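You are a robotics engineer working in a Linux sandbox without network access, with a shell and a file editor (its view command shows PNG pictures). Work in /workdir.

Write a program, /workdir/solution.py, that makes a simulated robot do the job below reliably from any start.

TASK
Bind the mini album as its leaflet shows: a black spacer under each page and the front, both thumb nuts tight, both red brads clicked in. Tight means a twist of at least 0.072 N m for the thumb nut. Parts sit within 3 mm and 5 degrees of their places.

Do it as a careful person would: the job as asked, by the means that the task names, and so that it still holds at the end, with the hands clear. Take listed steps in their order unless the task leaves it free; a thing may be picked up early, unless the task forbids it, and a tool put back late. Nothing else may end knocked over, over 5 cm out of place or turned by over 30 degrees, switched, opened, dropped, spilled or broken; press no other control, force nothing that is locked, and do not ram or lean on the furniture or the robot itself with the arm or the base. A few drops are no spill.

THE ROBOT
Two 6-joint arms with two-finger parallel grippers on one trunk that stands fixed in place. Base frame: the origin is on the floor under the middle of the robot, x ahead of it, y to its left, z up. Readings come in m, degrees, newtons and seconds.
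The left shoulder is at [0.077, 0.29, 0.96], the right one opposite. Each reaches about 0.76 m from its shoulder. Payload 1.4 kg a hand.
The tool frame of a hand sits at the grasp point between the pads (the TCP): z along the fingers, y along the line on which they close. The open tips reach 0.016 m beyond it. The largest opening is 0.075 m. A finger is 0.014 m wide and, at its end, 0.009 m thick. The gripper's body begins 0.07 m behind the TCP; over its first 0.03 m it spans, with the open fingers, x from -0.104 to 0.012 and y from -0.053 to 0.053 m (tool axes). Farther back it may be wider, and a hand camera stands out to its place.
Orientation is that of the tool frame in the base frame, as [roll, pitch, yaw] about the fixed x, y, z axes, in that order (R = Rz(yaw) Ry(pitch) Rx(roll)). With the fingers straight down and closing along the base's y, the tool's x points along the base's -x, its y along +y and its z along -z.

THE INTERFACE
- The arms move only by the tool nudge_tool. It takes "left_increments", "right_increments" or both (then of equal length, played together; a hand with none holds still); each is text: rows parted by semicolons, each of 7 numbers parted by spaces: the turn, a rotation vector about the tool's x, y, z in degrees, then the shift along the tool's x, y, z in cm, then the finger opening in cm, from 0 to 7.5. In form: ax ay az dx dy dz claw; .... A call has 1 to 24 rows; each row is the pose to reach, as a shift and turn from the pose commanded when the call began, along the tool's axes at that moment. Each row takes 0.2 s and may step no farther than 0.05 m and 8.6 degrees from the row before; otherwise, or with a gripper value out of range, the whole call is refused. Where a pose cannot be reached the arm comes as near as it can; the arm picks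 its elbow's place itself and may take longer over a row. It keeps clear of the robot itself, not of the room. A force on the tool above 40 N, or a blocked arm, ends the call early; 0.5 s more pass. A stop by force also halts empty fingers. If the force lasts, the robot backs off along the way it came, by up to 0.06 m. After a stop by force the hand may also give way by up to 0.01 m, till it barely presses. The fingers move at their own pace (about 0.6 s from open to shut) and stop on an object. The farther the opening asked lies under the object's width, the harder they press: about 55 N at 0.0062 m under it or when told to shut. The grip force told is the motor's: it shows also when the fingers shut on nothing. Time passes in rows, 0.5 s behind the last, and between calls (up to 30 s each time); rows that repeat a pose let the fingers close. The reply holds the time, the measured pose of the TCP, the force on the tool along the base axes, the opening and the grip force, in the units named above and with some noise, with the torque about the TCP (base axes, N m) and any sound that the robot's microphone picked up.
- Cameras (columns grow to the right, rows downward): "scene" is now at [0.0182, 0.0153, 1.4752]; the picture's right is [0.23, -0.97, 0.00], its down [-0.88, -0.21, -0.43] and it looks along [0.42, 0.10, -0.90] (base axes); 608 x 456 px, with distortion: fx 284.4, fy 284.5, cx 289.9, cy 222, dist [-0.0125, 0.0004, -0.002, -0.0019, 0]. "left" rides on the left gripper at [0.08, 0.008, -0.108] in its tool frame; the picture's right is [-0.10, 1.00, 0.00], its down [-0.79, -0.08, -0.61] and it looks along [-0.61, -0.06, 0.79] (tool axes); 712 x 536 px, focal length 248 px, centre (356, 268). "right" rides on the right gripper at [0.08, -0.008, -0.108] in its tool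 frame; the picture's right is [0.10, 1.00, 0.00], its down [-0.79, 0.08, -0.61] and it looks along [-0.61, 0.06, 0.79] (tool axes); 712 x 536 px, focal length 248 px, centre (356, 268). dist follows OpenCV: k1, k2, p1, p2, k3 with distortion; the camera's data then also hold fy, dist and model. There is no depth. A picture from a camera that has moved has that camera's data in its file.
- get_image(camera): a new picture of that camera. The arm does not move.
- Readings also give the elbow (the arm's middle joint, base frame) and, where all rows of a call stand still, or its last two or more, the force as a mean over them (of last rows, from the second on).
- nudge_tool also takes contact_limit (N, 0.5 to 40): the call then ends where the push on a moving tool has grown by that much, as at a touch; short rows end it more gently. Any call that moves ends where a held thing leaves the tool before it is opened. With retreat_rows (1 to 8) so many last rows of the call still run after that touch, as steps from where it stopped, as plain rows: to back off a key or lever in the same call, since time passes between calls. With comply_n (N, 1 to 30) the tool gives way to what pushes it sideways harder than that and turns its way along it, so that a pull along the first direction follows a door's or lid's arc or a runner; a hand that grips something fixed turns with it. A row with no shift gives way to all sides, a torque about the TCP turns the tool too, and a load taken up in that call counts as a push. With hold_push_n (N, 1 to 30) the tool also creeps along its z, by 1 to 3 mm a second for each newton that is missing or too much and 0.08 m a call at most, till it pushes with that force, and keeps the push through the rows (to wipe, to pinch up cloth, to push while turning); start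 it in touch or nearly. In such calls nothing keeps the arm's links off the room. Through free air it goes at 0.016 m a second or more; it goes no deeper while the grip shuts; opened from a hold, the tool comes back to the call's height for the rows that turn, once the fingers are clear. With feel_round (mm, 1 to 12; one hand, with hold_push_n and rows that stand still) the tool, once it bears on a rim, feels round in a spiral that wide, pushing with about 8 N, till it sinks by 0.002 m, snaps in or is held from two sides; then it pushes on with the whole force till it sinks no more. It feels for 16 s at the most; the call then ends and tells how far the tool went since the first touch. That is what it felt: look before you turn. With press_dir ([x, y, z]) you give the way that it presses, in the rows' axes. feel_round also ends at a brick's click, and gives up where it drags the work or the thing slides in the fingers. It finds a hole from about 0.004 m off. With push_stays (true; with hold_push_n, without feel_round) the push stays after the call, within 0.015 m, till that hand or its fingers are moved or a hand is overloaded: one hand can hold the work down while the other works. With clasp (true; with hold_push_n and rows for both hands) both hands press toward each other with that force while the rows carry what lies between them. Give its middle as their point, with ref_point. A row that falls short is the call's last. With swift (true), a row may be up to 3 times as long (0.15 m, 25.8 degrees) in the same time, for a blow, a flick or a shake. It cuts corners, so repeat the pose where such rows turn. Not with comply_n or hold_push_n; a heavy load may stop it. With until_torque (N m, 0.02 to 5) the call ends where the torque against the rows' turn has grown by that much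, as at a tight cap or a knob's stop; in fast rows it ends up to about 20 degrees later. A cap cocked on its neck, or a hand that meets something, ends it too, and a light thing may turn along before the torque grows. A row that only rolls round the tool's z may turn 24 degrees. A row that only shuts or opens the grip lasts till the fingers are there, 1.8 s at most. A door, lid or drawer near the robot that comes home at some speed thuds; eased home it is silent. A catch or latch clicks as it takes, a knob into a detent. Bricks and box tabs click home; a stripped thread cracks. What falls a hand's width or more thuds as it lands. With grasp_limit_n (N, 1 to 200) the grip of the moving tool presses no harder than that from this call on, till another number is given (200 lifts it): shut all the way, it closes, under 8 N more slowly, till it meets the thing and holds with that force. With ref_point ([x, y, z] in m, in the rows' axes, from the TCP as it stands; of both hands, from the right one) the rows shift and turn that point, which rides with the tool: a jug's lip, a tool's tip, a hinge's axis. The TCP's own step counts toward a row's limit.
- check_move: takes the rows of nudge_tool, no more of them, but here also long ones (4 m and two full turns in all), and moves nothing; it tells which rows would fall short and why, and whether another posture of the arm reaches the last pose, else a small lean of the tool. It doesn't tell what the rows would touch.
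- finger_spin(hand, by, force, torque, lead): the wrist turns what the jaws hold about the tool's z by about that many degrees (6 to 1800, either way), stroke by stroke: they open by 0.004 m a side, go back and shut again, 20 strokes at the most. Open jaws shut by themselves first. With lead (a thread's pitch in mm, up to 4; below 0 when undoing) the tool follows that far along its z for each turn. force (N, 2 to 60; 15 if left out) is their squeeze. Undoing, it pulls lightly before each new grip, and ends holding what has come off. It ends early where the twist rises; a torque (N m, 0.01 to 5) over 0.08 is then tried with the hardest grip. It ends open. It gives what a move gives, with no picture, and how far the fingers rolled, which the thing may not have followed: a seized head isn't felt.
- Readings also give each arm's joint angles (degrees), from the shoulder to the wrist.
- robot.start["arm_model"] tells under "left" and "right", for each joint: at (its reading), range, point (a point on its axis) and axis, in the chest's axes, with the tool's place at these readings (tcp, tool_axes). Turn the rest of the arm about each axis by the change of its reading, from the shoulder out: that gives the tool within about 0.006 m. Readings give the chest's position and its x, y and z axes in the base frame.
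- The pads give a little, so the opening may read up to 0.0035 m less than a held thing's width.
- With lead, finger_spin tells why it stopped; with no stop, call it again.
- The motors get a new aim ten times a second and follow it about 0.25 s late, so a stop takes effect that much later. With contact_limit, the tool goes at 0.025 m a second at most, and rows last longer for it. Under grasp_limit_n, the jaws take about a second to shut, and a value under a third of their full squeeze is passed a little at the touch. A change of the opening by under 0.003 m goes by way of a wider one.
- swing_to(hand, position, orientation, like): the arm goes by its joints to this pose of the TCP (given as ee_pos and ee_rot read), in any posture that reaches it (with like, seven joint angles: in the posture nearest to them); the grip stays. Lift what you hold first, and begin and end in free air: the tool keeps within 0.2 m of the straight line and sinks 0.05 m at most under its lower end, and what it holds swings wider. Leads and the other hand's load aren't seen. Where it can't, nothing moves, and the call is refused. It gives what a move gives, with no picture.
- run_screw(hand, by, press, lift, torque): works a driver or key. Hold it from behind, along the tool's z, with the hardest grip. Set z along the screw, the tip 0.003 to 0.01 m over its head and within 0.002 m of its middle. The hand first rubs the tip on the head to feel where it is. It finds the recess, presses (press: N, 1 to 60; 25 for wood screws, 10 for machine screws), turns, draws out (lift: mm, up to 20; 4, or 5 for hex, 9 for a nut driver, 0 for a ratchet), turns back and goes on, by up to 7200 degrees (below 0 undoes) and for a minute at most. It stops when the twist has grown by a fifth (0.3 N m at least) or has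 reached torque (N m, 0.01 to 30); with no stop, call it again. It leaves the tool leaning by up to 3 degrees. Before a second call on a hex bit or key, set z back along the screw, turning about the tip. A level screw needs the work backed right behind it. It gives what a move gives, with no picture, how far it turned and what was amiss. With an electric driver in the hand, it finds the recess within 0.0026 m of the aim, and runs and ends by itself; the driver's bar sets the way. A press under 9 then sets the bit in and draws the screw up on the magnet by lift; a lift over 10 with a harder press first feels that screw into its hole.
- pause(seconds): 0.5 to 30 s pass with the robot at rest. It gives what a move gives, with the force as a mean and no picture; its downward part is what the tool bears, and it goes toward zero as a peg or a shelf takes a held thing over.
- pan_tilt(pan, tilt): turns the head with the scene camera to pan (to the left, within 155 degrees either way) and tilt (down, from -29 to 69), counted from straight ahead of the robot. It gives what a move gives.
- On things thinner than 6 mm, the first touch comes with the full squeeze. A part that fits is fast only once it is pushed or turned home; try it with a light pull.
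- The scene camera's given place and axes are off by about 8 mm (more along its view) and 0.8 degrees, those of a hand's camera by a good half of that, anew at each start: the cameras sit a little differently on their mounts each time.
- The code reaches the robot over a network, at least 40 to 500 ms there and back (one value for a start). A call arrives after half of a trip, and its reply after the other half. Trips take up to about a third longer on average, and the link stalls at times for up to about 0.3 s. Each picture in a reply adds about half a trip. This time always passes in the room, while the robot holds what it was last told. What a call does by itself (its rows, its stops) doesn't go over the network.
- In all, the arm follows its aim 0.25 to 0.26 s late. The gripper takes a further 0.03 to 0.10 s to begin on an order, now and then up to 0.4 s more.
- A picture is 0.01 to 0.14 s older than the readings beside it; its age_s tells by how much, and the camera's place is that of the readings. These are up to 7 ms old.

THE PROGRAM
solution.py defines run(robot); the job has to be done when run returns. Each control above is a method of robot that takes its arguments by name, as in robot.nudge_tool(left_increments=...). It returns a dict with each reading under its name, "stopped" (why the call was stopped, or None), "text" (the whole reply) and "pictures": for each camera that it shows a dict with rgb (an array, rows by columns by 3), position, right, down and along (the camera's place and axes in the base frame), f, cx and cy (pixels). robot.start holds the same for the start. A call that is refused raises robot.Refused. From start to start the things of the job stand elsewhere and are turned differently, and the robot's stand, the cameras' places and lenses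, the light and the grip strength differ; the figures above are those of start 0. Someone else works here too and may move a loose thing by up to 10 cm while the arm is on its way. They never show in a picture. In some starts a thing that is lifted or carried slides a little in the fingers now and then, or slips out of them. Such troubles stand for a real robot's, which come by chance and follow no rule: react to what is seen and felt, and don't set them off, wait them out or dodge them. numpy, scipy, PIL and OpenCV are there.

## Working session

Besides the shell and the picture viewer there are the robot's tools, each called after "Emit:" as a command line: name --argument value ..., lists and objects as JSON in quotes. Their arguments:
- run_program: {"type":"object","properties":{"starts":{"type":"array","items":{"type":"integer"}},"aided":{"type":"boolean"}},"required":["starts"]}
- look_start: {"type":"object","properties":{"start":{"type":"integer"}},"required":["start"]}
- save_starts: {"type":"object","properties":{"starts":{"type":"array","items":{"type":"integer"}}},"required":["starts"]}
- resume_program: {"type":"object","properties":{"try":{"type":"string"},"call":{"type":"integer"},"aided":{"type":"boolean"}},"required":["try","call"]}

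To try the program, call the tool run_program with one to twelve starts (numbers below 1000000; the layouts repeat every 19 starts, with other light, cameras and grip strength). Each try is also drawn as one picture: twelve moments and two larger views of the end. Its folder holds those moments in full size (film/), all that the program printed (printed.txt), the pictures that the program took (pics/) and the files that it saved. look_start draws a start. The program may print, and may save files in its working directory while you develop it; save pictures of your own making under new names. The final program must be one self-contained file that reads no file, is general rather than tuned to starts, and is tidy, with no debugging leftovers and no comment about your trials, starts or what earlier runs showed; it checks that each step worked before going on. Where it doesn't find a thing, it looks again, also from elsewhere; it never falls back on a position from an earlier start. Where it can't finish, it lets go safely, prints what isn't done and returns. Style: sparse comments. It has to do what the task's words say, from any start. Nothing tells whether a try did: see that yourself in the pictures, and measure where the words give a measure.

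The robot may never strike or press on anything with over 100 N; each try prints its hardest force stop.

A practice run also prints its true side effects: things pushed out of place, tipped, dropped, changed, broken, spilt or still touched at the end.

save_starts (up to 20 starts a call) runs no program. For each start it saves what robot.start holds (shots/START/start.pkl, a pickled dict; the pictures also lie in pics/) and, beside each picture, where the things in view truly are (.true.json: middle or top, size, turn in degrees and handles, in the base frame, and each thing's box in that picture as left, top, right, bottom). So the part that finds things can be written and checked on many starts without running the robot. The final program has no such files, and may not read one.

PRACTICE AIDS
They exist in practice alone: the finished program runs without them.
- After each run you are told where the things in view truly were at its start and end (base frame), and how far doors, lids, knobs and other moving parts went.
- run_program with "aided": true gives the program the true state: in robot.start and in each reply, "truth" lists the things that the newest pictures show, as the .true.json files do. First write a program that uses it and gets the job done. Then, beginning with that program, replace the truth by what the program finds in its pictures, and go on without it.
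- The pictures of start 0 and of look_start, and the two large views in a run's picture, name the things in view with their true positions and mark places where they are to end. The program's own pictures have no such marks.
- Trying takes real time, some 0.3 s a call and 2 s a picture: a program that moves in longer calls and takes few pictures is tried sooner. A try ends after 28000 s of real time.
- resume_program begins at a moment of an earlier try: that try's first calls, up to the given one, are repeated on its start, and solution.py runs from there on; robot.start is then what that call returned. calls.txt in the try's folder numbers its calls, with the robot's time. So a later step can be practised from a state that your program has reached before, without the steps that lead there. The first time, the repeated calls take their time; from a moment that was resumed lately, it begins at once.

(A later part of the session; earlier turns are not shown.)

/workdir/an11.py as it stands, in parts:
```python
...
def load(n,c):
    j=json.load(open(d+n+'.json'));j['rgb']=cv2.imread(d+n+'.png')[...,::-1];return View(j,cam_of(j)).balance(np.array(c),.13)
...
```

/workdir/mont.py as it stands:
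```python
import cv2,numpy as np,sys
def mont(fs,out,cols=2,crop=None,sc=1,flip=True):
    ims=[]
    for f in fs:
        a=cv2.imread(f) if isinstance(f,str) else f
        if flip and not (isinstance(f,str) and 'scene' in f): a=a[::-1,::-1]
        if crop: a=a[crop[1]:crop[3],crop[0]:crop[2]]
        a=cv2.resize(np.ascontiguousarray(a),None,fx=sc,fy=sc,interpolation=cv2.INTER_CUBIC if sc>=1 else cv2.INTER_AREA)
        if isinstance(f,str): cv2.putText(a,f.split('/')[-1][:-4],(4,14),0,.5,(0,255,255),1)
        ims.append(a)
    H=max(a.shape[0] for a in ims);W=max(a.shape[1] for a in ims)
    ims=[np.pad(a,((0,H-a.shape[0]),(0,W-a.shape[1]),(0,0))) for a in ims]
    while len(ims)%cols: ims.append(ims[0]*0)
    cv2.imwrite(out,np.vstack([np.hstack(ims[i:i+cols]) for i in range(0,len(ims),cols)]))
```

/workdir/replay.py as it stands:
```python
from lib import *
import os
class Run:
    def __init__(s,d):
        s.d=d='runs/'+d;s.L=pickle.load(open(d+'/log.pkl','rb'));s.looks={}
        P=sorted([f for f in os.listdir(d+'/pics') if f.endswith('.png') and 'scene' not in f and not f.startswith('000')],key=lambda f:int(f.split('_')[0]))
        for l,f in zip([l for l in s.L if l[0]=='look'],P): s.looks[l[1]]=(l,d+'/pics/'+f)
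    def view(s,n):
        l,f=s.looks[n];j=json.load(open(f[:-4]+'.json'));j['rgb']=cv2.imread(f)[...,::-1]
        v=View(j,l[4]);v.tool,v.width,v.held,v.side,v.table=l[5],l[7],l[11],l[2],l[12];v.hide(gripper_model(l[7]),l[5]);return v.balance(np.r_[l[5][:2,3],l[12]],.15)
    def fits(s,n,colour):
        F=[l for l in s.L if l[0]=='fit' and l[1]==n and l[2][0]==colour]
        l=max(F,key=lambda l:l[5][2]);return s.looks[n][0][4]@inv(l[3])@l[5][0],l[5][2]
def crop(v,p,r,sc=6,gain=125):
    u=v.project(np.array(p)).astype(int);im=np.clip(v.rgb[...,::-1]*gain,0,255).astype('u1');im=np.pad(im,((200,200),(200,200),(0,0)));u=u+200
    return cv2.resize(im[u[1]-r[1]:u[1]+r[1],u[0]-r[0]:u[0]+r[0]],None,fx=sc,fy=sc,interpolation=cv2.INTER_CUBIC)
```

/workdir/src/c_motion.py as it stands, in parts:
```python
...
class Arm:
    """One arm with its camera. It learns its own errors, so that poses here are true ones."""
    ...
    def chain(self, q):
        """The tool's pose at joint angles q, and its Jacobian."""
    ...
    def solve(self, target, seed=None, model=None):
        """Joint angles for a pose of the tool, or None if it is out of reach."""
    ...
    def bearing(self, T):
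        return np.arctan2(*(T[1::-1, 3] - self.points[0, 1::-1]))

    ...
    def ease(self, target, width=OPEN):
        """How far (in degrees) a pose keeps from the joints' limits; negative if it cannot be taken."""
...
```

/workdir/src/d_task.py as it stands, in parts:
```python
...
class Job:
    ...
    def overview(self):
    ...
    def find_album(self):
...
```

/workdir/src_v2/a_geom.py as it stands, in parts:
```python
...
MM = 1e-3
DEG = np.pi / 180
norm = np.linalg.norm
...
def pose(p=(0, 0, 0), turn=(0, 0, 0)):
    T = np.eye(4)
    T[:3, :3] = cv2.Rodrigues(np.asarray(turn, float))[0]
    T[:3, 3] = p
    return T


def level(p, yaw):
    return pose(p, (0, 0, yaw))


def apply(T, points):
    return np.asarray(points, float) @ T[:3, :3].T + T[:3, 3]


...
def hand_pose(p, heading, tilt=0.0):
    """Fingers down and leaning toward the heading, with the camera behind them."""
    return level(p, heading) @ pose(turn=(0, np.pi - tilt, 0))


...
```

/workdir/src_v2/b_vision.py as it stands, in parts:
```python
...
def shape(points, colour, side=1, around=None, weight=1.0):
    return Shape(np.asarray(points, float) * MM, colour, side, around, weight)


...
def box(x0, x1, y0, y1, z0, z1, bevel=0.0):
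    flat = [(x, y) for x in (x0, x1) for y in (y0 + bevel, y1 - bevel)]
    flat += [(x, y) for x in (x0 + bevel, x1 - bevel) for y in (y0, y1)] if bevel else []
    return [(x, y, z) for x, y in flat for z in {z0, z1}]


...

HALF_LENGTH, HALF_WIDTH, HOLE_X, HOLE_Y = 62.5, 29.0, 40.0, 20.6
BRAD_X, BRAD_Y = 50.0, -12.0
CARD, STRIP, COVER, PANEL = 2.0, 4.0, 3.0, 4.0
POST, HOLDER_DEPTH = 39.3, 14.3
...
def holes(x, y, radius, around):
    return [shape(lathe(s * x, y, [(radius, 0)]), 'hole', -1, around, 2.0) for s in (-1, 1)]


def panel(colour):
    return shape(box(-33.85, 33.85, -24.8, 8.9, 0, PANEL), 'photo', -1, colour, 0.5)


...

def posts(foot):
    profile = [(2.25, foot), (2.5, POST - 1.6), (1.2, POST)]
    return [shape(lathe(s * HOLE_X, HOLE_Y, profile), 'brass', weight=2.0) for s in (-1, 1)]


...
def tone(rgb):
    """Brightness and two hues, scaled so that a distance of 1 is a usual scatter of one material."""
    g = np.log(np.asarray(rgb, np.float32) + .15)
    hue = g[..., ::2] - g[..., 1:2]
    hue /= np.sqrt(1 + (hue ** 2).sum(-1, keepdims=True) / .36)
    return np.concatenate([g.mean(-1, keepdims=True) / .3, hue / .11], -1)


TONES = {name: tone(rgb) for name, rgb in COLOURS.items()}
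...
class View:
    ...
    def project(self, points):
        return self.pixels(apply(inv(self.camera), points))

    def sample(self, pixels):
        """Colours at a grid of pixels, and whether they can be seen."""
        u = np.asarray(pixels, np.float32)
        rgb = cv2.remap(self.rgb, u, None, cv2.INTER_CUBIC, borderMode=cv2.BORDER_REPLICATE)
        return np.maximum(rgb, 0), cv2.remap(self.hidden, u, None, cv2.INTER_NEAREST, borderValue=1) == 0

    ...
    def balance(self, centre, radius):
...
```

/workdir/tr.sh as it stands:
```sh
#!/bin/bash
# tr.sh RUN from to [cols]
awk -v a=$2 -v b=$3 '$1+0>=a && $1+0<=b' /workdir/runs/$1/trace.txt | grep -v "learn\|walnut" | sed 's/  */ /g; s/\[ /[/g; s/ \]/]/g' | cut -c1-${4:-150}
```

```bash
cd /workdir && grep -l "left the tool" runs/*/trace.txt; python3 - <<'EOF'
import json,glob
seen={}
for f in glob.glob('/workdir/shots/*/**/*.true.json',recursive=True):
    d=json.load(open(f))
    for t in (d if isinstance(d,list) else d.get('things',d)):
        seen.setdefault(t['name'],t)
for k,t in seen.items(): print({a:b for a,b in t.items() if a!='box'})
EOF
cat > an39.py <<'EOF'
from replay import *
r=Run('012_start3')
ims=[]
for n in (8,9,11,12):
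    v=r.view(n);T,s=r.fits(n,'walnut')
    ims.append(crop(v,apply(T,(0,0,0)),(110,80),4,150)[::-1,::-1])
mont(ims,'v/a.png',2,flip=False)
EOF
python3 an39.py
```

```text
runs/009_start0/trace.txt
runs/012_start3/trace.txt
{'name': 'spacer strip', 'centre': [0.411, 0.158, 0.76], 'size': [0.125, 0.016, 0.004], 'yaw': 40.0, 'tilt': 0, 'foot_top_z': [0.758, 0.762]}
{'name': 'album page', 'centre': [0.268, 0.111, 0.761], 'size': [0.125, 0.058, 0.006], 'yaw': -138.0, 'tilt': 0, 'foot_top_z': [0.758, 0.764]}
{'name': 'album front', 'centre': [0.3, 0.264, 0.759], 'size': [0.125, 0.058, 0.003], 'yaw': -51.0, 'tilt': 0, 'foot_top_z': [0.758, 0.761]}
{'name': 'thumb nut', 'centre': [0.592, -0.1, 0.752], 'size': [0.018, 0.018, 0.014], 'yaw': -112.0, 'tilt': 0, 'foot_top_z': [0.745, 0.758]}
{'name': 'berry brad', 'centre': [0.637, -0.021, 0.757], 'size': [0.015, 0.015, 0.016], 'yaw': -139.0, 'tilt': 0, 'foot_top_z': [0.749, 0.766]}
{'name': 'page rest', 'centre': [0.238, 0.144, 0.751], 'size': [0.16, 0.072, 0.013], 'yaw': -48.0, 'tilt': 0, 'foot_top_z': [0.745, 0.758]}
{'name': 'cover rest', 'centre': [0.3, 0.264, 0.751], 'size': [0.07, 0.072, 0.013], 'yaw': 39.0, 'tilt': 0, 'foot_top_z': [0.745, 0.758]}
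{'name': 'album back', 'centre': [0.377, -0.026, 0.778], 'size': [0.125, 0.058, 0.042], 'yaw': -45.0, 'tilt': 0, 'foot_top_z': [0.757, 0.799]}
```

View /workdir/v/a.png

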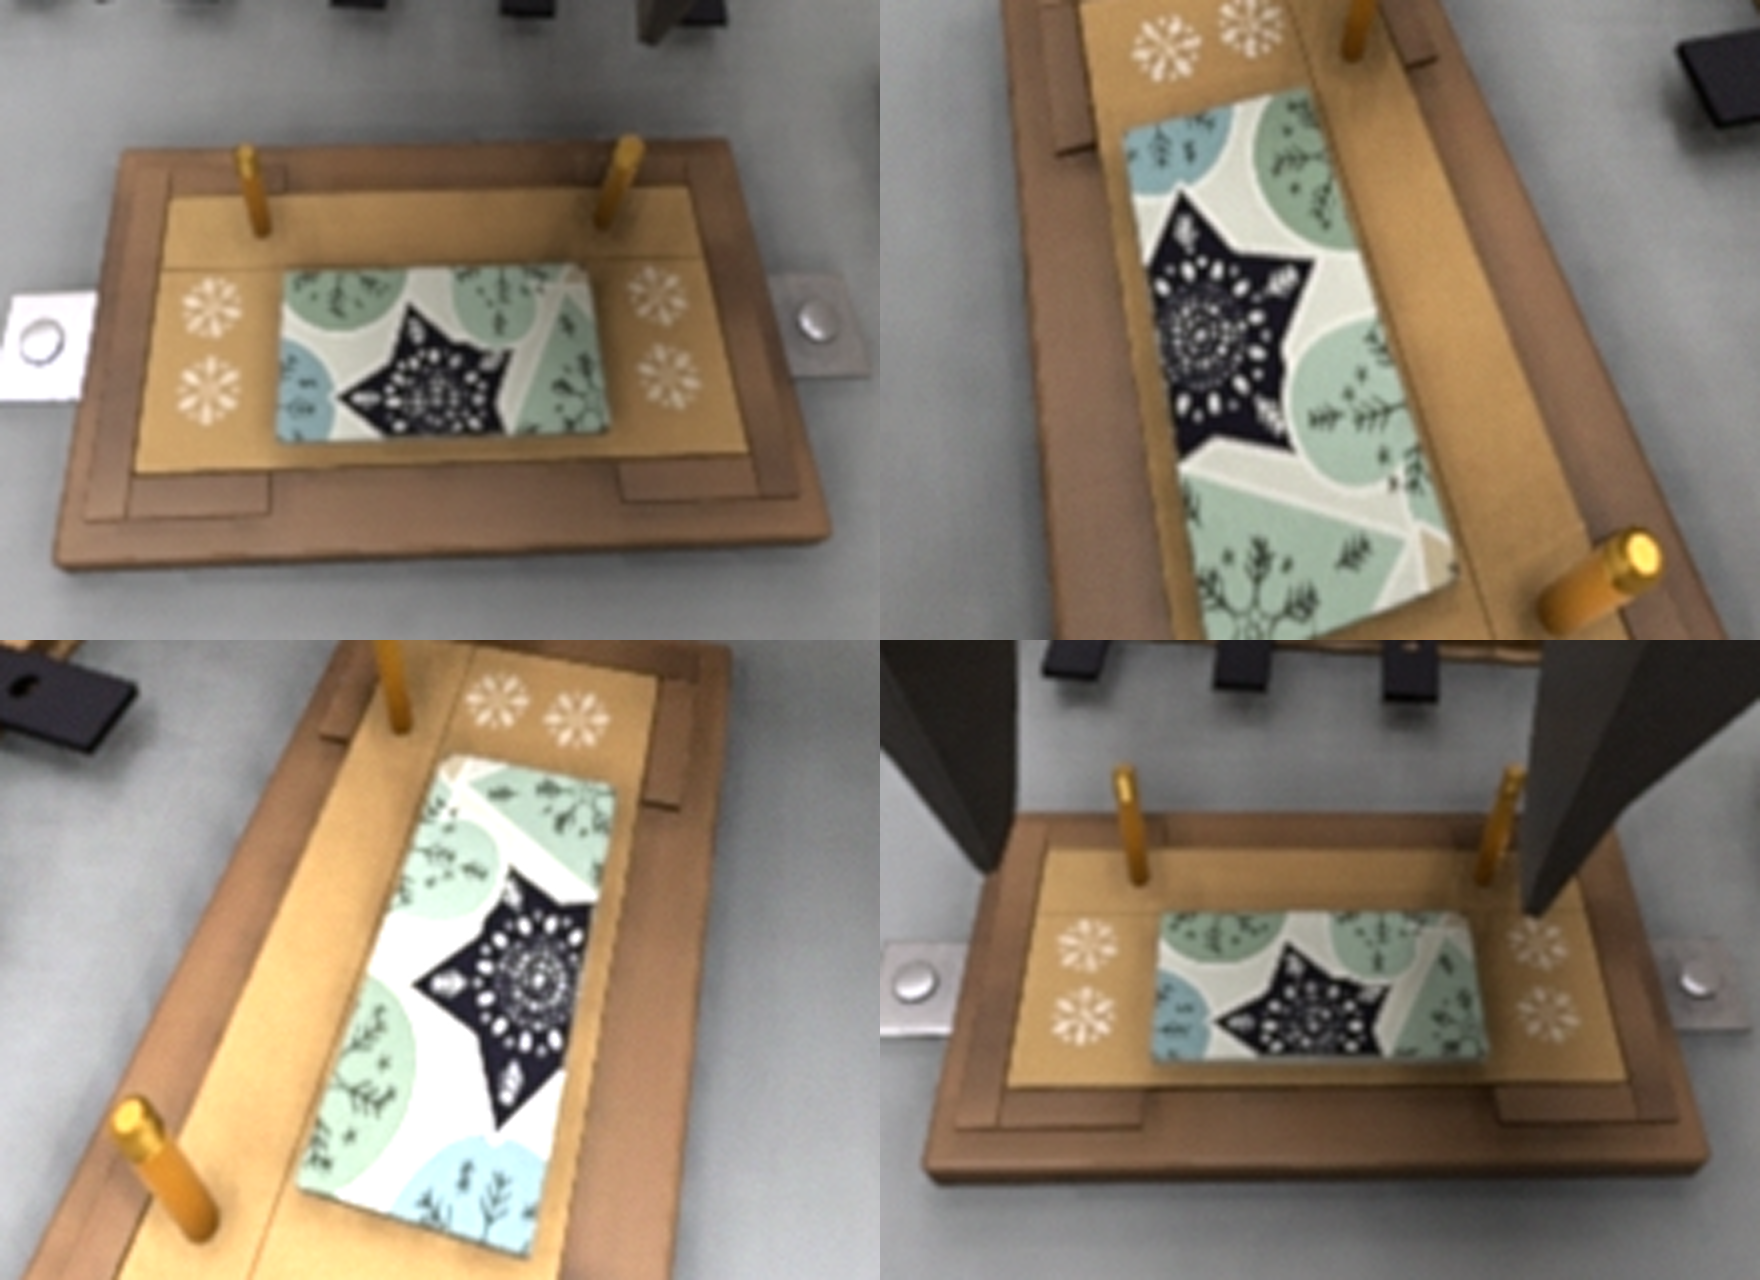

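```bash
cd /workdir && grep -n -B6 -A6 "left the tool" runs/009_start0/trace.txt | grep -v "learn\|walnut" | cut -c1-170 | head -30; echo; grep -n -B8 -A5 "left the tool" runs/012_start3/trace.txt | grep -v "learn\|walnut" | cut -c1-170 | head -40; grep -h "heard" runs/*/trace.txt | cut -c7-120 | sort | uniq -c | sort -rn | head
```

```text
119-  153   check -> [ 0.01 10.12  1.44  0.01  9.6   1.39]
120-  164   go -> [333.   6. 828.] x7 off [-0.5   1.08  1.27] [0.17 0.05 0.07] F [4.9, 4.4, -1.8] w 47.8
121-  164   check TROUBLE the blue is not in the fingers
122-  164   bind TROUBLE the blue is not in the fingers
123-  164  recover blue
124:  166   TEXT stopped in row 4 (right hand): the held thing left the tool; the commanded pose is now the measured one
125:  166   STOPPED stopped in row 4 (right hand): the held thing left the tool; the commanded pose is now the measured one
126:  166   go TROUBLE the right arm was stopped: stopped in row 4 (right hand): the held thing left the tool; the commanded pose is now the measured one
127:  166   recover TROUBLE the right arm was stopped: stopped in row 4 (right hand): the held thing left the tool; the commanded pose is now the measured one
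128-  166  Traceback (most recent call last):
129-  File "solution.py", line 999, in work
130-    if steps.get(part.name, self.bind)(part):
131-       ~~~~~~~~~~~~~~~~~~~~~~~~~~~~~~~^^^^^^
132-  File "solution.py", line 1219, in f
133-    try: r = f0(self, *a, **k)
--
171-    ~~~~~~~^^^^^^^^^^^^^^^^^^^^^^^^^^^^^^^^^^^^^^^^^^^^^^^^^^^^^^^^
172-  File "solution.py", line 1219, in f
173-    try: r = f0(self, *a, **k)
174-             ~~^^^^^^^^^^^^^^^
175-  File "solution.py", line 551, in go
176-    raise Trouble('the %s arm was stopped: %s' % (self.side, stopped))
177:<run_path>.Trouble: the right arm was stopped: stopped in row 4 (right hand): the held thing left the tool; the commanded pose is now the measured one
178-

1112- 1899   go -> [425. -30. 829.] x3 off [-0.81 -1.05 -0.25] [-0.17  0.38  0.19] F [-4.0, -3.0, -0.9] w 35.8
1114- 1899     o194 brass 1.0 42 [-0.59 -0.62  0.88 -0.   -0.01 -0.  ] 
1115- 1899   sight_knob -> True [424.7 -30.8 802.2] yaw 0.0 lean 0.0 sd [0.26 0.43 0.87]
1116- 1902   go -> [425. -30. 823.] x1 off [ 0.75  0.27 -0.96] [ 0.08 -0.21  0.11] F [7.2, 5.3, -0.6] w 35.8
1117- 1973   TEXT fingers rolled: 143.0
1118- 1973   TEXT strokes: 5
1119- 1973   SPUN [ -1.78   0.01  -7.13  -0.23   0.14 -84.91] 0.075 [0.5, 0.4, 3.1] [-0.04, 0.1, 0.13]
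1120: 1978   TEXT stopped in row 23 (right hand): the held thing left the tool; the commanded pose is now the measured one
1121: 1978   STOPPED stopped in row 23 (right hand): the held thing left the tool; the commanded pose is now the measured one
1122: 1978   go TROUBLE the right arm was stopped: stopped in row 23 (right hand): the held thing left the tool; the commanded pose is now the measured one
1123: 1978   screw_on TROUBLE the right arm was stopped: stopped in row 23 (right hand): the held thing left the tool; the commanded pose is now the measured one
1124- 1978  recover nut
1125- 1980   go -> [430. -26. 847.] x1 off [0.34 0.   3.93] [-0.08  0.08  0.19] F [8.2, 6.1, -1.0] w 36.3
1126- 1980  recover -> None
1127- 1980  screw_on ==== nut call 701
1128- 1982    go -> [454.  -7. 877.] x1 off [ 1.   -1.05 -1.05] [ 0.27 -0.2  -0.67] F [7.4, 4.8, 1.7] w 74.9
      2   TEXT heard: thud
```

```bash
cd /workdir && cat > an40.py <<'EOF'
from lib import *
class R: pass
r=R(); r.start=pickle.load(open('shots/11/start.pkl','rb'))
album=level((.377,-.026,.760),-45*DEG)
for side in ('right','left'):
    a=Arm(r,side)
    for s in (-1,1):
        p=apply(album,np.array((s*40,20.5,31+4+16))*MM); b=a.bearing(pose(p))
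        out=[]
        for h in range(-130,131,15):
            T=hand_pose(p,b+h*DEG,0); q=a.solve(T)
            out.append('%d:%.0f/%s'%(h,a.ease(T,.03),'-' if q is None else int(q[2]/DEG)))
        print(side,s,round(b/DEG),' '.join(out))
EOF
python3 an40.py; grep -n "screw_on" runs/012_start0/trace.txt | head -3; ./tr.sh 012_start0 $(grep "screw_on" runs/012_start0/trace.txt | head -1 | awk '{print $1}') 1500 170 | head -90
```

```text
right -1 46 -130:-1/- -115:8/87 -100:24/83 -85:33/79 -70:31/74 -55:29/70 -40:27/66 -25:26/63 -10:25/62 5:25/61 20:26/63 35:27/65 50:29/69 65:30/73 80:32/77 95:29/82 110:14/86 125:-1/-
right 1 36 -130:-1/- -115:8/85 -100:24/81 -85:32/76 -70:30/72 -55:28/67 -40:26/63 -25:25/60 -10:24/59 5:24/58 20:24/60 35:26/62 50:27/66 65:29/70 80:31/75 95:29/80 110:13/84 125:-1/-
left -1 -43 -130:-1/- -115:9/95 -100:24/92 -85:37/88 -70:35/84 -55:34/80 -40:32/77 -25:31/74 -10:31/73 5:30/73 20:31/74 35:32/76 50:33/79 65:35/82 80:37/86 95:29/90 110:14/94 125:-1/-
left 1 -43 -130:-1/- -115:8/64 -100:23/58 -85:20/51 -70:16/42 -55:11/32 -40:-1/- -25:-1/- -10:-1/- 5:-1/- 20:-1/- 35:-1/- 50:9/27 65:14/39 80:19/48 95:22/55 110:13/62 125:-1/-
1107: 1066  screw_on ==== nut call 627
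1114: 1077  screw_on ==== nut call 632
1147: 1114  screw_on ==== nut call 662
 1066 go -> [361. -23. 844.] x2 off [-0.33 0.03 1.73] [-0.16 -0.12 0.01] F [-1.1, 0.6, -0.7] w 65.8
 1066 o205 black 0.8 442 [-0.06 -0.12 -4.2 1.01 -4.09 -0.63] (5 fits)
 1066 gaps -> [1.13 -0.57]
 1066 screw_on ==== nut call 627
 1069 go -> [361. -24. 885.] x1 off [0.24 -0.54 -0.36] [-0.33 -0.24 -0.1] F [0.1, 0.1, -0.7] w 65.8
 1073 go -> [250. 370. 1000.] x1 off [-5.38 0.33 -0.93] [-0.37 -0.87 -0.13] F [-1.3, -1.1, -1.3] w 65.8
 1076 go -> [437. -16. 885.] x1 off [2.68 -0.34 1.64] [0.19 -0.35 -0.6] F [1.0, 1.1, 1.1] w 75.0
 1077 go -> [437. -16. 885.] x1 off [0.69 -0.32 1.09] [-0.06 0.09 0.3] F [-1.1, -0.9, -0.4] w 75.0
 1077 o206 brass 1.0 22 [6.18 -1.84 0.8 -0.02 0.02 0.] 
 1077 scout -> [676.8 -141.9 761.9] yaw 0.0 lean 0.0
 1077 screw_on ==== nut call 632
 1077 plan -> nut cost 28 right grip [-8. -2. 19.] tilt 44
 1082 go -> [669. -144. 855.] x1 off [-1.1 0.36 1.23] [0.05 0.12 -0.] F [-4.0, -0.6, 0.6] w 36.0
 1083 go -> [669. -144. 826.] x1 off [0.25 -0.34 0.1] [0.26 -0.34 0.07] F [2.2, -0.3, 1.5] w 36.0
 1083 o207 brass 0.98 47 [2.8 1.54 3.12 0.02 -0.04 0.] 
 1083 sight_knob -> True [669.4 -139.8 764.] yaw 0.0 lean 0.0 sd [2.5 0.92 1.51]
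 1086 go -> [662. -142. 801.] x2 off [1.11 0.78 1.08] [0.19 -0.06 -0.04] F [9.4, 2.2, -2.2] w 36.0
 1086 o208 brass 1.0 43 [2.14 0.65 -0.99 -0.01 -0. -0.] 
 1086 sight_knob -> True [670.2 -139.5 763.5] yaw 0.0 lean 0.0 sd [1.75 0.6 0.8]
 1088 go -> [662. -142. 789.] x2 off [0.32 -1.02 -2.46] [-0.34 0.42 0.14] F [-4.3, -1.2, 0.9] w 36.0
 1088 o209 brass 0.88 43 [0.64 0.76 -1.63 -0. 0.01 0.] 
 1088 sight_knob -> True [671.2 -138.8 762.1] yaw 0.0 lean 0.0 sd [1.49 0.54 0.55]
 1091 go -> [663. -141. 781.] x2 off [0.88 0.65 -0.81] [0.12 -0.08 -0.] F [-2.7, -0.6, 0.7] w 36.0
 1091 o210 brass 0.86 43 [0.18 -0.14 0.54 -0.02 0.01 -0.] 
 1091 sight_knob -> True [671. -139. 762.6] yaw 0.0 lean 0.0 sd [1.37 0.49 0.43]
 1095 go -> [663. -141. 781.] x3 off [-0.1 -0.96 0.99] [-0.28 0.23 0.04] F [-6.9, -1.6, 1.6] w 36.0
 1096 grip -> w 16.5 f 54.5
 1097 go -> [663. -142. 795.] x1 off [-1.59 0.13 -3.14] [-0.04 0.4 0.17] F [-6.4, -2.9, -0.1] w 16.5
 1099 go -> [662. -141. 855.] x1 off [0.01 0.05 1.] [0.06 -0.19 0.02] F [2.1, 0.6, -0.7] w 16.5
 1102 go -> [352. -34. 855.] x1 off [1.19 1.13 0.94] [-0.02 -0.1 -0.37] F [1.1, 1.7, -1.9] w 16.5
 1104 go -> [352. -34. 839.] x2 off [0.16 0.68 -0.04] [0.1 0.25 -0.28] F [0.1, 1.4, -0.9] w 16.5
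 1104 o211 brass 0.81 27 [-0.03 0.07 0.27 0. -0.01 0.] 
 1104 check -> [41.61 -28.22 9.96 -0.88 0.7 45.51]
 1108 go -> [352. -34. 830.] x3 off [-0.28 0.34 0.6] [0.25 -0.25 0.05] F [-0.4, 1.3, -1.4] w 16.5
 1108 o212 brass 0.96 27 [-0.02 0.01 0.26 0. -0.01 -0.] 
 1108 check -> [39.36 -28.07 3.51 0.2 0.03 45.55]
 1111 press -> [352. -34. 827.] x0 off [0.15 -1.85 -0.71] [-0.48 0.23 -0.17] F [-1.3, -0.8, 1.5] w 16.5
 1113 grip -> w 26.3 f 0.1
 1114 go -> [353. -37. 851.] x2 off [2.92 2.04 3.44] [0.54 -0.4 0.01] F [1.0, 0.9, 1.3] w 26.3
 1114 screw_on ==== nut call 662
 1114 plan -> nut cost 10 right grip [-0. -0. 19.] tilt 0
 1117 go -> [360. -34. 870.] x1 off [-1.85 0.41 -3.27] [-0.26 -0. -0.44] F [-2.7, -2.3, -0.3] w 36.3
 1119 go -> [360. -34. 870.] x1 off [0.4 -0.21 0.53] [0.08 0.19 0.26] F [-2.1, -1.4, -0.2] w 36.3
 1119 o213 brass 0.92 36 [-0.23 0.01 0.78 0. 0.01 0.] 
 1119 sight_knob -> True [361.5 -33.8 806.5] yaw 0.0 lean 0.0 sd [0.33 0.33 0.49]
 1120 go -> [361. -34. 844.] x1 off [-1.12 -1.04 3.34] [1.49 -1.37 0.01] F [2.2, 0.7, 0.6] w 36.3
 1120 o214 brass 0.95 41 [-0.8 -1.09 1.87 0.01 0.01 0.] 
 1120 sight_knob -> True [361.5 -34. 806.5] yaw 0.0 lean 0.0 sd [0.35 0.35 0.57]
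 1122 go -> [362. -34. 833.] x1 off [-0.31 -0.67 -1.07] [0.25 -0.14 0.07] F [-5.4, -6.0, 0.5] w 36.3
 1122 o215 brass 0.95 44 [-1.49 -2.48 4.86 0.01 0.01 0.] 
 1122 sight_knob -> True [361.8 -34.4 806.8] yaw 0.0 lean 0.0 sd [0.36 0.37 0.66]
 1127 go -> [362. -34. 826.] x3 off [-0.66 -0.75 0.92] [0.57 -0.28 -0.02] F [0.7, 0.5, 3.1] w 36.3
 1127 o216 brass 0.98 46 [-1.36 -0.65 2.46 0.01 -0. -0.] 
 1127 sight_knob -> True [361.6 -34.1 807.1] yaw 0.0 lean 0.0 sd [0.4 0.42 0.69]
 1129 grip -> w 16.1 f 55.4
 1131 go -> [362. -34. 836.] x1 off [0.87 0.77 -3.52] [0.4 -0.48 0.14] F [5.0, 2.9, -2.0] w 16.1
 1132 go -> [363. -33. 855.] x1 off [0.15 0.09 0.36] [0.46 -0.31 0.17] F [1.5, 1.0, -1.7] w 16.1
 1134 go -> [352. 17. 855.] x1 off [-2.41 -0.09 -1.83] [0.99 -0.21 0.02] F [-1.1, -1.7, -0.5] w 16.1
 1135 go -> [352. 17. 844.] x1 off [-0.59 0.66 -0.7] [-0.4 0.21 0.51] F [-4.0, -4.9, 0.0] w 16.1
 1135 o217 brass 0.95 22 [-0.02 -0.04 0.48 0.02 -0.02 -0.] 
 1135 check -> [-0.81 0.35 18. -0.48 0.55 75.98]
 1140 go -> [352. 17. 834.] x4 off [0.4 0.41 -0.11] [0.12 -0.08 -0.09] F [6.7, 6.5, -0.3] w 16.1
 1140 o218 brass 0.91 22 [-0.03 -0.06 -0.07 0.03 -0.02 -0.] 
 1140 check -> [0.53 0.61 9.18 -0.52 0.72 75.34]
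 1145 press -> [352. 17. 830.] x0 off [0.54 -1.12 -1.02] [0.23 -0.16 -0.13] F [-3.7, -3.8, -0.3] w 16.1
 1145 o219 brass 0.91 22 [-0.01 -0.07 -0.05 0.03 -0.01 -0.] 
 1145 check -> [0.53 0.69 5.53 -0.06 0.26 75.27]
 1217 TEXT fingers rolled: 132.0
 1217 TEXT strokes: 4
 1217 SPUN [4.27 6.27 0.48 3.27 4.4 -75.36] 0.0746 [0.7, 0.9, 1.7] [-0.02, 0.02, 0.02]
 1225 go -> [352. 17. 835.] x4 off [-0.21 -0.46 0.19] [0.35 -0. -0.] F [0.1, -1.1, 0.1] w 35.5
 1225 o220 brass 0.23 44 [-5.4 1.79 -1.04 -0. -0.01 -0.] 
 1225 sight_knob -> False [351.8 16.6 810.4] yaw 0.0 lean 0.0 sd [0.2 0.2 4.]
 1228 go -> [352. 17. 829.] x3 off [0.08 0.49 -0.18] [-0.05 -0.31 0.17] F [1.1, 1.4, -0.6] w 35.5
 1232 TEXT fingers rolled: 0.0
 1232 TEXT strokes: 0
 1232 TEXT stopped: the jaws are shut, and hold nothing
 1232 STOPPED the jaws are shut, and hold nothing
 1232 SPUN [-1.14 1.57 8.03 0.44 -0.35 75.61] 0.0001 [0.1, 0.6, -0.2] [-0.02, 0.0, 0.02]
 1234 go -> [352. 17. 835.] x1 off [-0.25 0.34 0.23] [0.01 -0.23 -0.15] F [-0.6, -0.2, -0.5] w 36.1
 1234 o221 brass 0.16 44 [-4.56 3.49 1.11 -0. -0. 0.] 
 1234 sight_knob -> False [351.8 16.6 810.4] yaw 0.0 lean 0.0 sd [0.2 0.2 4.]
 1236 go -> [352. 17. 829.] x2 off [-0.43 -0.33 0.18] [-0.23 -0.01 0.14] F [-2.0, -1.3, 0.1] w 36.1
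 1301 TEXT fingers rolled: 130.0
 1301 TEXT strokes: 2
 1301 TEXT stopped: the grip shut on nothing
 1301 STOPPED the grip shut on nothing
 1301 SPUN [-12.47 11.49 -1.29 1.95 5.79 -73.28] 0.0 [-0.3, -0.3, 0.6] [0.04, 0.01, -0.03]
 1309 go -> [352. 17. 835.] x3 off [0.43 0.38 1.36] [0.37 -0.2 -0.04] F [-1.3, -1.1, 0.3] w 35.9
 1309 o222 brass 0.25 44 [-5.14 1.76 0.85 0. 0. 0.] 
```

```bash
cd /workdir && cat > an41.py <<'EOF'
from lib import *
class R: pass
r=R(); r.start=pickle.load(open('shots/11/start.pkl','rb')); arms={s:Arm(r,s) for s in ('left','right')}
rows=[]
for d in sorted(glob.glob('runs/012_start*')):
    L=pickle.load(open(d+'/log.pkl','rb')); seq=[]; senses=0
    for l in L:
        if l[0]=='sense': senses+=1; F=l[4]
        if l[0]=='step':
            _,side,q0,goal,q1,s0=l; a=arms[side]; T,J=a.chain(goal); b=a.bearing(T)
            Rm=level((0,0,0),-b)[:3,:3]
            e=Rm@(J[:3]@(q1-goal))*1000; mv=Rm@(J[:3]@(goal-q0))*1000
            seq.append((side,senses,e,mv,(q1-goal)/DEG,(goal-q0)/DEG,T[2,3],Rm@np.array(F))); senses=0
    rows.append(seq)
P=[]
for seq in rows:
    for a,b,c in zip(seq,seq[1:],seq[2:]):
        if a[0]==b[0]==c[0] and b[1]==1 and c[1]==1 and max(abs(x[2]).max() for x in (a,b,c))<7: P.append((a,b,c))
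print(len(P))
for name,sel in (('big',lambda p:norm(p[2][3])>8),('small',lambda p:norm(p[2][3])<=8)):
    Q=[p for p in P if sel(p)]
    E=np.array([p[2][2] for p in Q]);E1=np.array([p[1][2] for p in Q]);E2=np.array([p[0][2] for p in Q])
    print(name,len(Q),'sd',E.std(0),'mean',E.mean(0),'lag1',[round(np.corrcoef(E[:,i],E1[:,i])[0,1],2) for i in range(3)],'lag2',[round(np.corrcoef(E[:,i],E2[:,i])[0,1],2) for i in range(3)])
    E=np.array([p[2][4] for p in Q]);E1=np.array([p[1][4] for p in Q])
    print(' joints sd',E.std(0),'lag1',[round(np.corrcoef(E[:,i],E1[:,i])[0,1],2) for i in range(6)])
    print(np.corrcoef(E.T))
EOF
python3 an41.py
```

```text
1156
big 532 sd [1.41 0.97 1.84] mean [-0.44  0.1  -0.2 ] lag1 [np.float64(-0.29), np.float64(-0.28), np.float64(-0.25)] lag2 [np.float64(-0.03), np.float64(-0.04), np.float64(-0.15)]
 joints sd [0.19 0.47 0.65 0.46 0.18 1.43] lag1 [np.float64(-0.26), np.float64(-0.36), np.float64(-0.28), np.float64(-0.3), np.float64(-0.31), np.float64(-0.05)]
[[ 1.   -0.1   0.07 -0.04  0.27 -0.37]
 [-0.1   1.   -0.79  0.55 -0.06  0.28]
 [ 0.07 -0.79  1.   -0.83  0.07 -0.17]
 [-0.04  0.55 -0.83  1.    0.02  0.05]
 [ 0.27 -0.06  0.07  0.02  1.   -0.07]
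 [-0.37  0.28 -0.17  0.05 -0.07  1.  ]]
small 624 sd [1.1  0.63 1.79] mean [ 0.05 -0.02  0.1 ] lag1 [np.float64(-0.26), np.float64(0.02), np.float64(-0.13)] lag2 [np.float64(0.03), np.float64(-0.08), np.float64(-0.04)]
 joints sd [0.09 0.3  0.45 0.39 0.16 0.25] lag1 [np.float64(0.02), np.float64(-0.18), np.float64(-0.29), np.float64(-0.14), np.float64(-0.06), np.float64(0.47)]
[[ 1.    0.03 -0.02 -0.01  0.48  0.2 ]
 [ 0.03  1.   -0.63  0.44  0.1   0.11]
 [-0.02 -0.63  1.   -0.84 -0.04 -0.09]
 [-0.01  0.44 -0.84  1.    0.03  0.06]
 [ 0.48  0.1  -0.04  0.03  1.    0.23]
 [ 0.2   0.11 -0.09  0.06  0.23  1.  ]]
```

```bash
cd /workdir && cp -r src src_v3 && python3 - <<'EOF'
import re
p='src/a_geom.py'
s=open('src/b_vision.py').read()
print(s[:200]); print(open(p).read()[-300:])
EOF
ls runs/012_start12/pics | head -5; head -24 runs/012_start12/trace.txt | cut -c1-150; cp runs/012_start12/pics/$(ls runs/012_start12/pics | grep scene.png | sed -n 2p) /tmp/s.png; python3 -c "
import cv2;a=cv2.imread('/tmp/s.png');cv2.imwrite('/workdir/v/a.png',cv2.resize(a[100:340,110:430],None,fx=4,fy=4,interpolation=cv2.INTER_CUBIC))"
```

```text
# ---------------------------------------------------------------- the parts (mm; z = 0 is the top face)

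COLOURS = dict(
    table=(1, 1, 1), blue=(.57, .91, 1.15), green=(.22, .48, .4), red=(1.33,

def hand_pose(p, heading, tilt=0.0):
    """Fingers down and leaning toward the heading, with the camera behind them."""
    return level(p, heading) @ pose(turn=(0, np.pi - tilt, 0))


def spread(xy, z, lean, yaw):
    return np.array([xy * MM, xy * MM, z * MM, lean * DEG, lean * DEG, yaw * DEG])

000_left.json
000_left.png
000_right.json
000_right.png
000_scene.json
    3   go -> [ 250. -370. 1000.] x1 off [-0.2  -1.49 -0.4 ] [-0.9  -0.    0.13] F [-0.2, 1.5, -0.6] w 75.0
    6   go -> [ 250.  370. 1000.] x1 off [-3.05  1.49  1.5 ] [ 0.5  -0.5  -0.15] F [1.2, 0.0, 1.8] w 74.9
    6     o001 walnut 0.97 120 [-6.95 -7.17 25.41  0.02 -0.06  3.11] (6 fits)
    6   survey -> 
      spacer [557.   40.6 745.4] yaw 42.0 lean 0.0
      blue [265.  102.6 745.4] yaw -138.0 lean 0.0
      spacer [525.   76.6 745.4] yaw 42.0 lean 0.0
      red [ 607.  -187.4  745.4] yaw 48.0 lean 0.0
      spacer [491.  110.6 745.4] yaw 42.0 lean 0.0
      cream [ 537.  -131.4  745.4] yaw 48.0 lean 0.0
      spacer [457.  144.6 745.4] yaw 42.0 lean 0.0
      green [281.  234.6 745.4] yaw 36.0 lean 0.0
      spacer [425.  180.6 745.4] yaw 42.0 lean 0.0
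      front [313.  312.6 745.4] yaw -48.0 lean 0.0
    6  find_album -> [377.   -5.4 745.4] yaw -44.9 lean 0.0
   40   go -> [377.  -5. 865.] x1 off [ 4.33 -4.29  1.09] [-1.07  0.33  0.68] F [-5.7, 4.5, 0.1] w 74.9
   44   go -> [390.  37. 835.] x1 off [0.18 3.04 2.29] [ 0.45 -0.19 -0.31] F [6.3, -4.9, -0.4] w 74.9
   49   go -> [420. -47. 840.] x1 off [-0.97 -1.05 -1.01] [0.21 0.22 0.09] F [-5.5, 5.6, 0.0] w 74.9
   53   go -> [335. -20. 835.] x1 off [ 0.12  1.22 -0.11] [-0.13 -0.04 -0.09] F [3.6, -5.3, -0.5] w 74.9
   57   go -> [348.  22. 830.] x1 off [-0.31 -1.93 -1.31] [ 0.    0.   -0.09] F [1.2, -0.3, 0.1] w 74.9
   57     o002 walnut 0.93 527 [0.03 0.05 0.23 0.27 0.21 0.04] (15 fits)
   57     o003 walnut 0.98 768 [ 0.04  0.02 -0.12  0.01 -0.08 -0.02] (6 fits)
   57     o004 walnut 0.98 654 [-0.04  0.01  0.06  0.07  0.02 -0.01] (6 fits)
   57     o005 walnut 0.98 731 [ 0.    0.    0.02  0.04  0.02 -0.  ] (6 fits)
```

View /workdir/v/a.png

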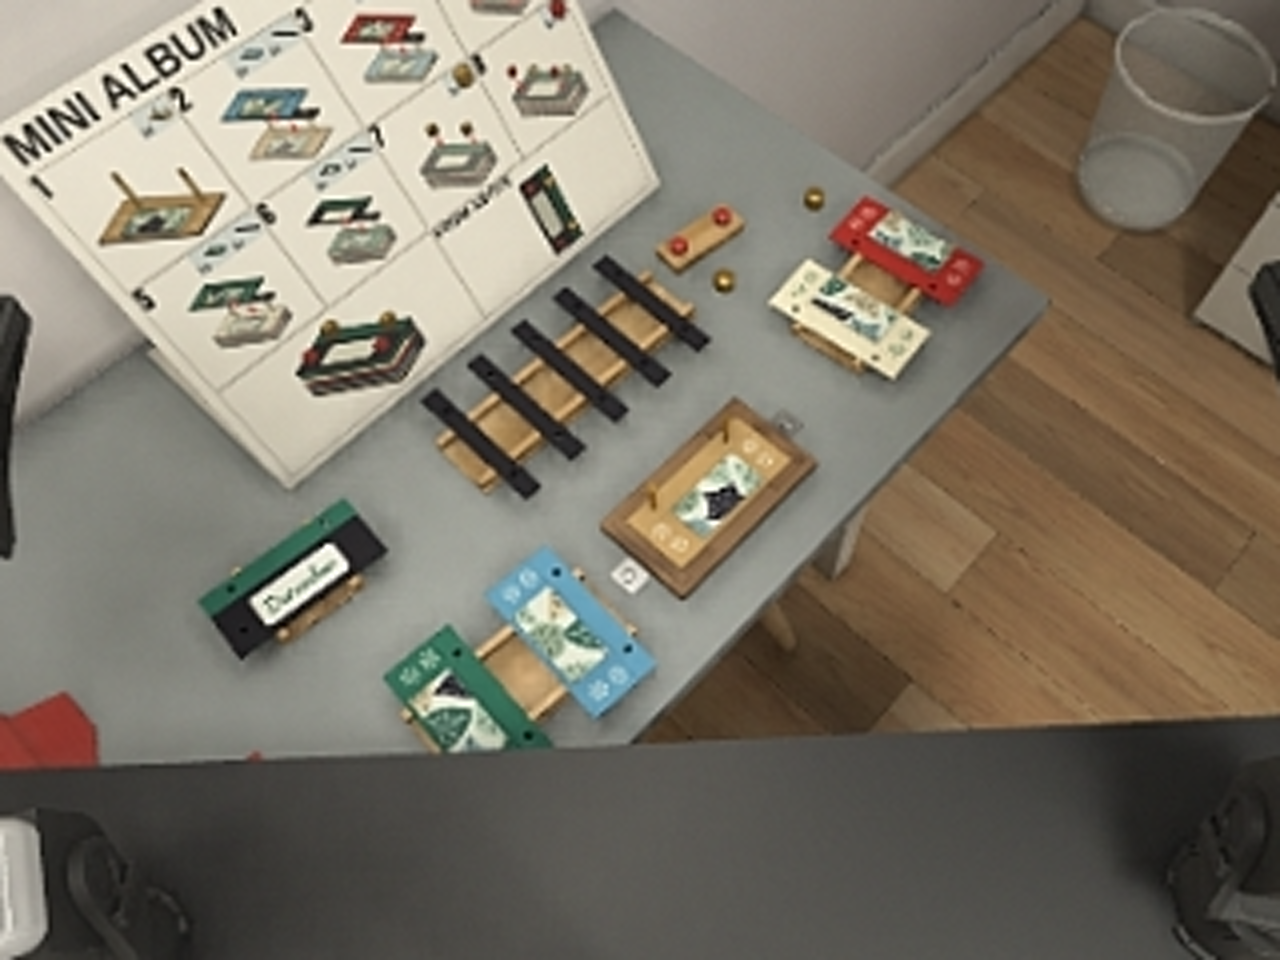

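```bash
cd /workdir && python3 - <<'EOF'
s=open('src/a_geom.py').read()
b=open('src/b_vision.py').read()
print('parts' in s, 'parts' in b)
b=b.replace("""HALF_LENGTH, HALF_WIDTH, HOLE_X, HOLE_Y = 62.5, 29.0, 40.0, 20.6
BRAD_X, BRAD_Y = 50.0, -12.0""","""HALF_LENGTH, HALF_WIDTH, HOLE_X, HOLE_Y = 62.45, 29.0, 40.0, 20.5
BRAD_X, BRAD_Y = 49.0, -13.0""")
old=b[b.index("def panel(colour):"):b.index("def posts(foot):")]
new='''def plate(half_length, half_width, thickness, colour):
    """The whole plate and its top face, since the edges of both show."""
    return [shape(box(-half_length, half_length, -half_width, half_width, z, 0), colour) for z in (-thickness, 0)]


def panel(colour):
    return shape(box(-33.85, 33.85, -24.9, 8.95, 0, PANEL), 'photo', -1, colour, 0.5)


def page_model(colour):
    return [*plate(HALF_LENGTH, HALF_WIDTH, CARD, colour), *holes(HOLE_X, HOLE_Y, 3, colour), panel(colour)]


def front_model():
    return [*plate(HALF_LENGTH, 28.85, COVER, 'black'),
            shape(box(-HALF_LENGTH, HALF_LENGTH, 11.3, 28.85, 0, 0), 'green'),
            shape(box(-35.2, 35.2, -23.25, 5.05, 0, 0, 2.7), 'label'),
            *holes(HOLE_X, 20.4, 2.95, 'green'), *holes(BRAD_X, BRAD_Y, 2.2, 'black')]


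def spacer_model():
    return [*plate(62.2, 7.9, STRIP, 'black'), *holes(HOLE_X, 0, 3, 'black')]


'''
b=b.replace(old,new).replace("CARD, STRIP, COVER, PANEL = 2.0, 4.0, 3.0, 4.0","CARD, STRIP, COVER, PANEL = 2.0, 4.0, 3.0, 3.7")
open('src/b_vision.py','w').write(b)
EOF
cat > scenes.py <<'EOF'
from lib import *
import os
class Fake:
    def __init__(s,start,pic): s.start=start; s.pic=pic
    def get_image(s,camera): return dict(pictures=dict(scene=s.pic))
def truth(layout):
    out={}
    for f in glob.glob('/workdir/shots/%d/**/*.true.json'%layout,recursive=True):
        d=json.load(open(f))
        for t in (d if isinstance(d,list) else d.get('things',d)): out[(t['name'],tuple(t['centre']))]=t
    return list(out.values())
def scenes():
    for d in sorted(glob.glob('/workdir/runs/0*_start*')):
        if int(d.split('/')[-1][:3])<7: continue
        n=int(d.split('start')[1]); F=sorted(f for f in glob.glob(d+'/pics/*scene.png') if '000_' not in f)
        if not F: continue
        j=json.load(open(F[0][:-4]+'.json')); j['rgb']=cv2.imread(F[0])[...,::-1]
        job=Job(Fake(pickle.load(open('/workdir/shots/%d/start.pkl'%(n%19),'rb')),j))
        for a in job.arms:
            a.parked=True; a.q=a.solve(a.chest @ hand_pose((.25, .37 if a.side == 'left' else -.37, .04), 0))
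        yield d.split('/')[-1],n,job
EOF
cat > an42.py <<'EOF'
from scenes import *
done=set()
for name,n,job in scenes():
    if n in done: continue
    done.add(n)
    job.find_album(); view=job.overview().balance(job.album[:3,3],.25)
    sh=job.album[:3,3]-(.377,-.026,.76)
    out=[]
    for t in truth(n%19):
        if t['name'] in('album page','album front','spacer strip'):
            T=level(np.array(t['centre'])+sh,t['yaw']*DEG)
            m=front_model() if t['name']=='album front' else spacer_model() if t['name']=='spacer strip' else page_model('green')
            pts=np.array([(x,y,0) for x in (-25,-15,0,15,25) for y in ((18,22) if t['name']!='spacer strip' else (0,1))])*MM
            rgb,seen=view.sample(view.project(apply(T,pts))[None]); c=np.median(rgb[seen],0) if seen.any() else np.zeros(3)
            if t['name']=='spacer strip' and len([o for o in out if o[0]=='black']): continue
            k=min(TONES,key=lambda k:norm(TONES[k]-tone(c))); out.append((k,c,tone(c)-TONES[k]))
    print(name,' | '.join('%s %s %s'%(k,np.round(c,2),np.round(d,1)) for k,c,d in sorted(out,key=lambda o:o[0])).replace('  ',' '))
EOF
python3 an42.py
```

```text
False True
008_start9 black [0.29 0.26 0.29] [ 0.3 0.3 -0.2] | blue [0.73 1.15 1.43] [ 0.7 0. -0. ] | cream [1.75 1.65 1.45] [ 0.4 -0.1 0.3] | green [0.38 0.77 0.67] [ 1.3 -0.1 0.1] | green [0.35 0.7 0.61] [ 1. -0.  0.1] | red [1.18 0.34 0.31] [ 0.1 -0.2 -0. ]
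009_start0 black [0.28 0.27 0.3 ] [0.3 0.1 0.1] | blue [0.66 1.06 1.32] [ 0.4 -0.1 -0.1] | cream [1.78 1.71 1.5 ] [ 0.4 -0.3 0.3] | green [0.34 0.71 0.61] [ 1. -0.1 0.1] | green [0.34 0.72 0.62] [ 1. -0.1 0.1] | red [1.24 0.37 0.32] [ 0.2 -0.2 -0.1]
009_start12 black [0.31 0.29 0.31] [ 0.5 0.1 -0.2] | blue [0.73 1.13 1.37] [ 0.6 0. -0.2] | cream [1.65 1.56 1.38] [ 0.2 -0.2 0.3] | green [0.39 0.79 0.68] [ 1.3 -0.1 0. ] | green [0.36 0.71 0.6 ] [ 1. 0. -0.] | red [1.05 0.33 0.3 ] [-0.1 -0.3 -0. ]
009_start3 black [0.3 0.28 0.31] [0.4 0.3 0. ] | blue [0.74 1.15 1.43] [ 0.7 0. -0.1] | cream [1.75 1.64 1.44] [ 0.3 -0.1 0.3] | green [0.38 0.79 0.68] [ 1.3 -0.2 0.1] | green [0.38 0.72 0.63] [1.2 0.1 0.1] | red [1.19 0.34 0.3 ] [ 0.1 -0.2 0. ]
009_start7 black [0.3 0.28 0.31] [ 0.4 0.3 -0. ] | blue [0.69 1.09 1.35] [ 0.5 0. -0.1] | cream [1.67 1.56 1.36] [ 0.2 -0.1 0.2] | green [0.37 0.75 0.64] [ 1.2 -0.  0. ] | green [0.37 0.72 0.62] [1.1 0.1 0.1] | red [1.11 0.3 0.26] [-0.2 -0.1 0. ]
012_start11 black [0.32 0.28 0.31] [ 0.5 0.5 -0.3] | blue [0.72 1.12 1.39] [ 0.6 0.1 -0. ] | green [0.39 0.77 0.66] [ 1.3 -0.  0.1] | green [0.42 0.72 0.62] [ 1.2 0.4 -0. ] | label [1.64 1.63 1.44] [ 0.2 0.1 -0.5] | red [1.19 0.35 0.3 ] [ 0.1 -0.2 -0.1]
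012_start18 black [0.33 0.31 0.34] [ 0.6 0.1 -0.2] | blue [0.76 1.16 1.42] [ 0.7 0.1 -0.1] | green [0.39 0.78 0.67] [ 1.3 -0.1 0. ] | green [0.45 0.79 0.68] [ 1.4 0.3 -0. ] | label [1.64 1.59 1.43] [ 0.2 0.2 -0.4] | red [1.11 0.34 0.3 ] [ 0. -0.3 -0. ]
012_start4 black [0.31 0.29 0.33] [0.5 0.2 0.1] | blue [0.7 1.11 1.39] [ 0.6 -0. -0. ] | cream [1.77 1.67 1.48] [ 0.4 -0.1 0.3] | green [0.36 0.74 0.64] [ 1.1 -0.1 0.1] | green [0.34 0.7 0.6 ] [ 1. -0.  0.1] | red [1.26 0.36 0.32] [ 0.2 -0.2 -0. ]
012_start5 black [0.28 0.25 0.25] [ 0.1 0.5 -0.5] | blue [0.74 1.16 1.43] [ 0.7 0. -0.1] | cream [1.74 1.62 1.42] [ 0.3 -0.1 0.2] | green [0.39 0.79 0.68] [ 1.3 -0.1 0.1] | green [0.42 0.77 0.68] [1.3 0.2 0.2] | red [1.13 0.32 0.27] [-0.1 -0.2 -0.1]
```

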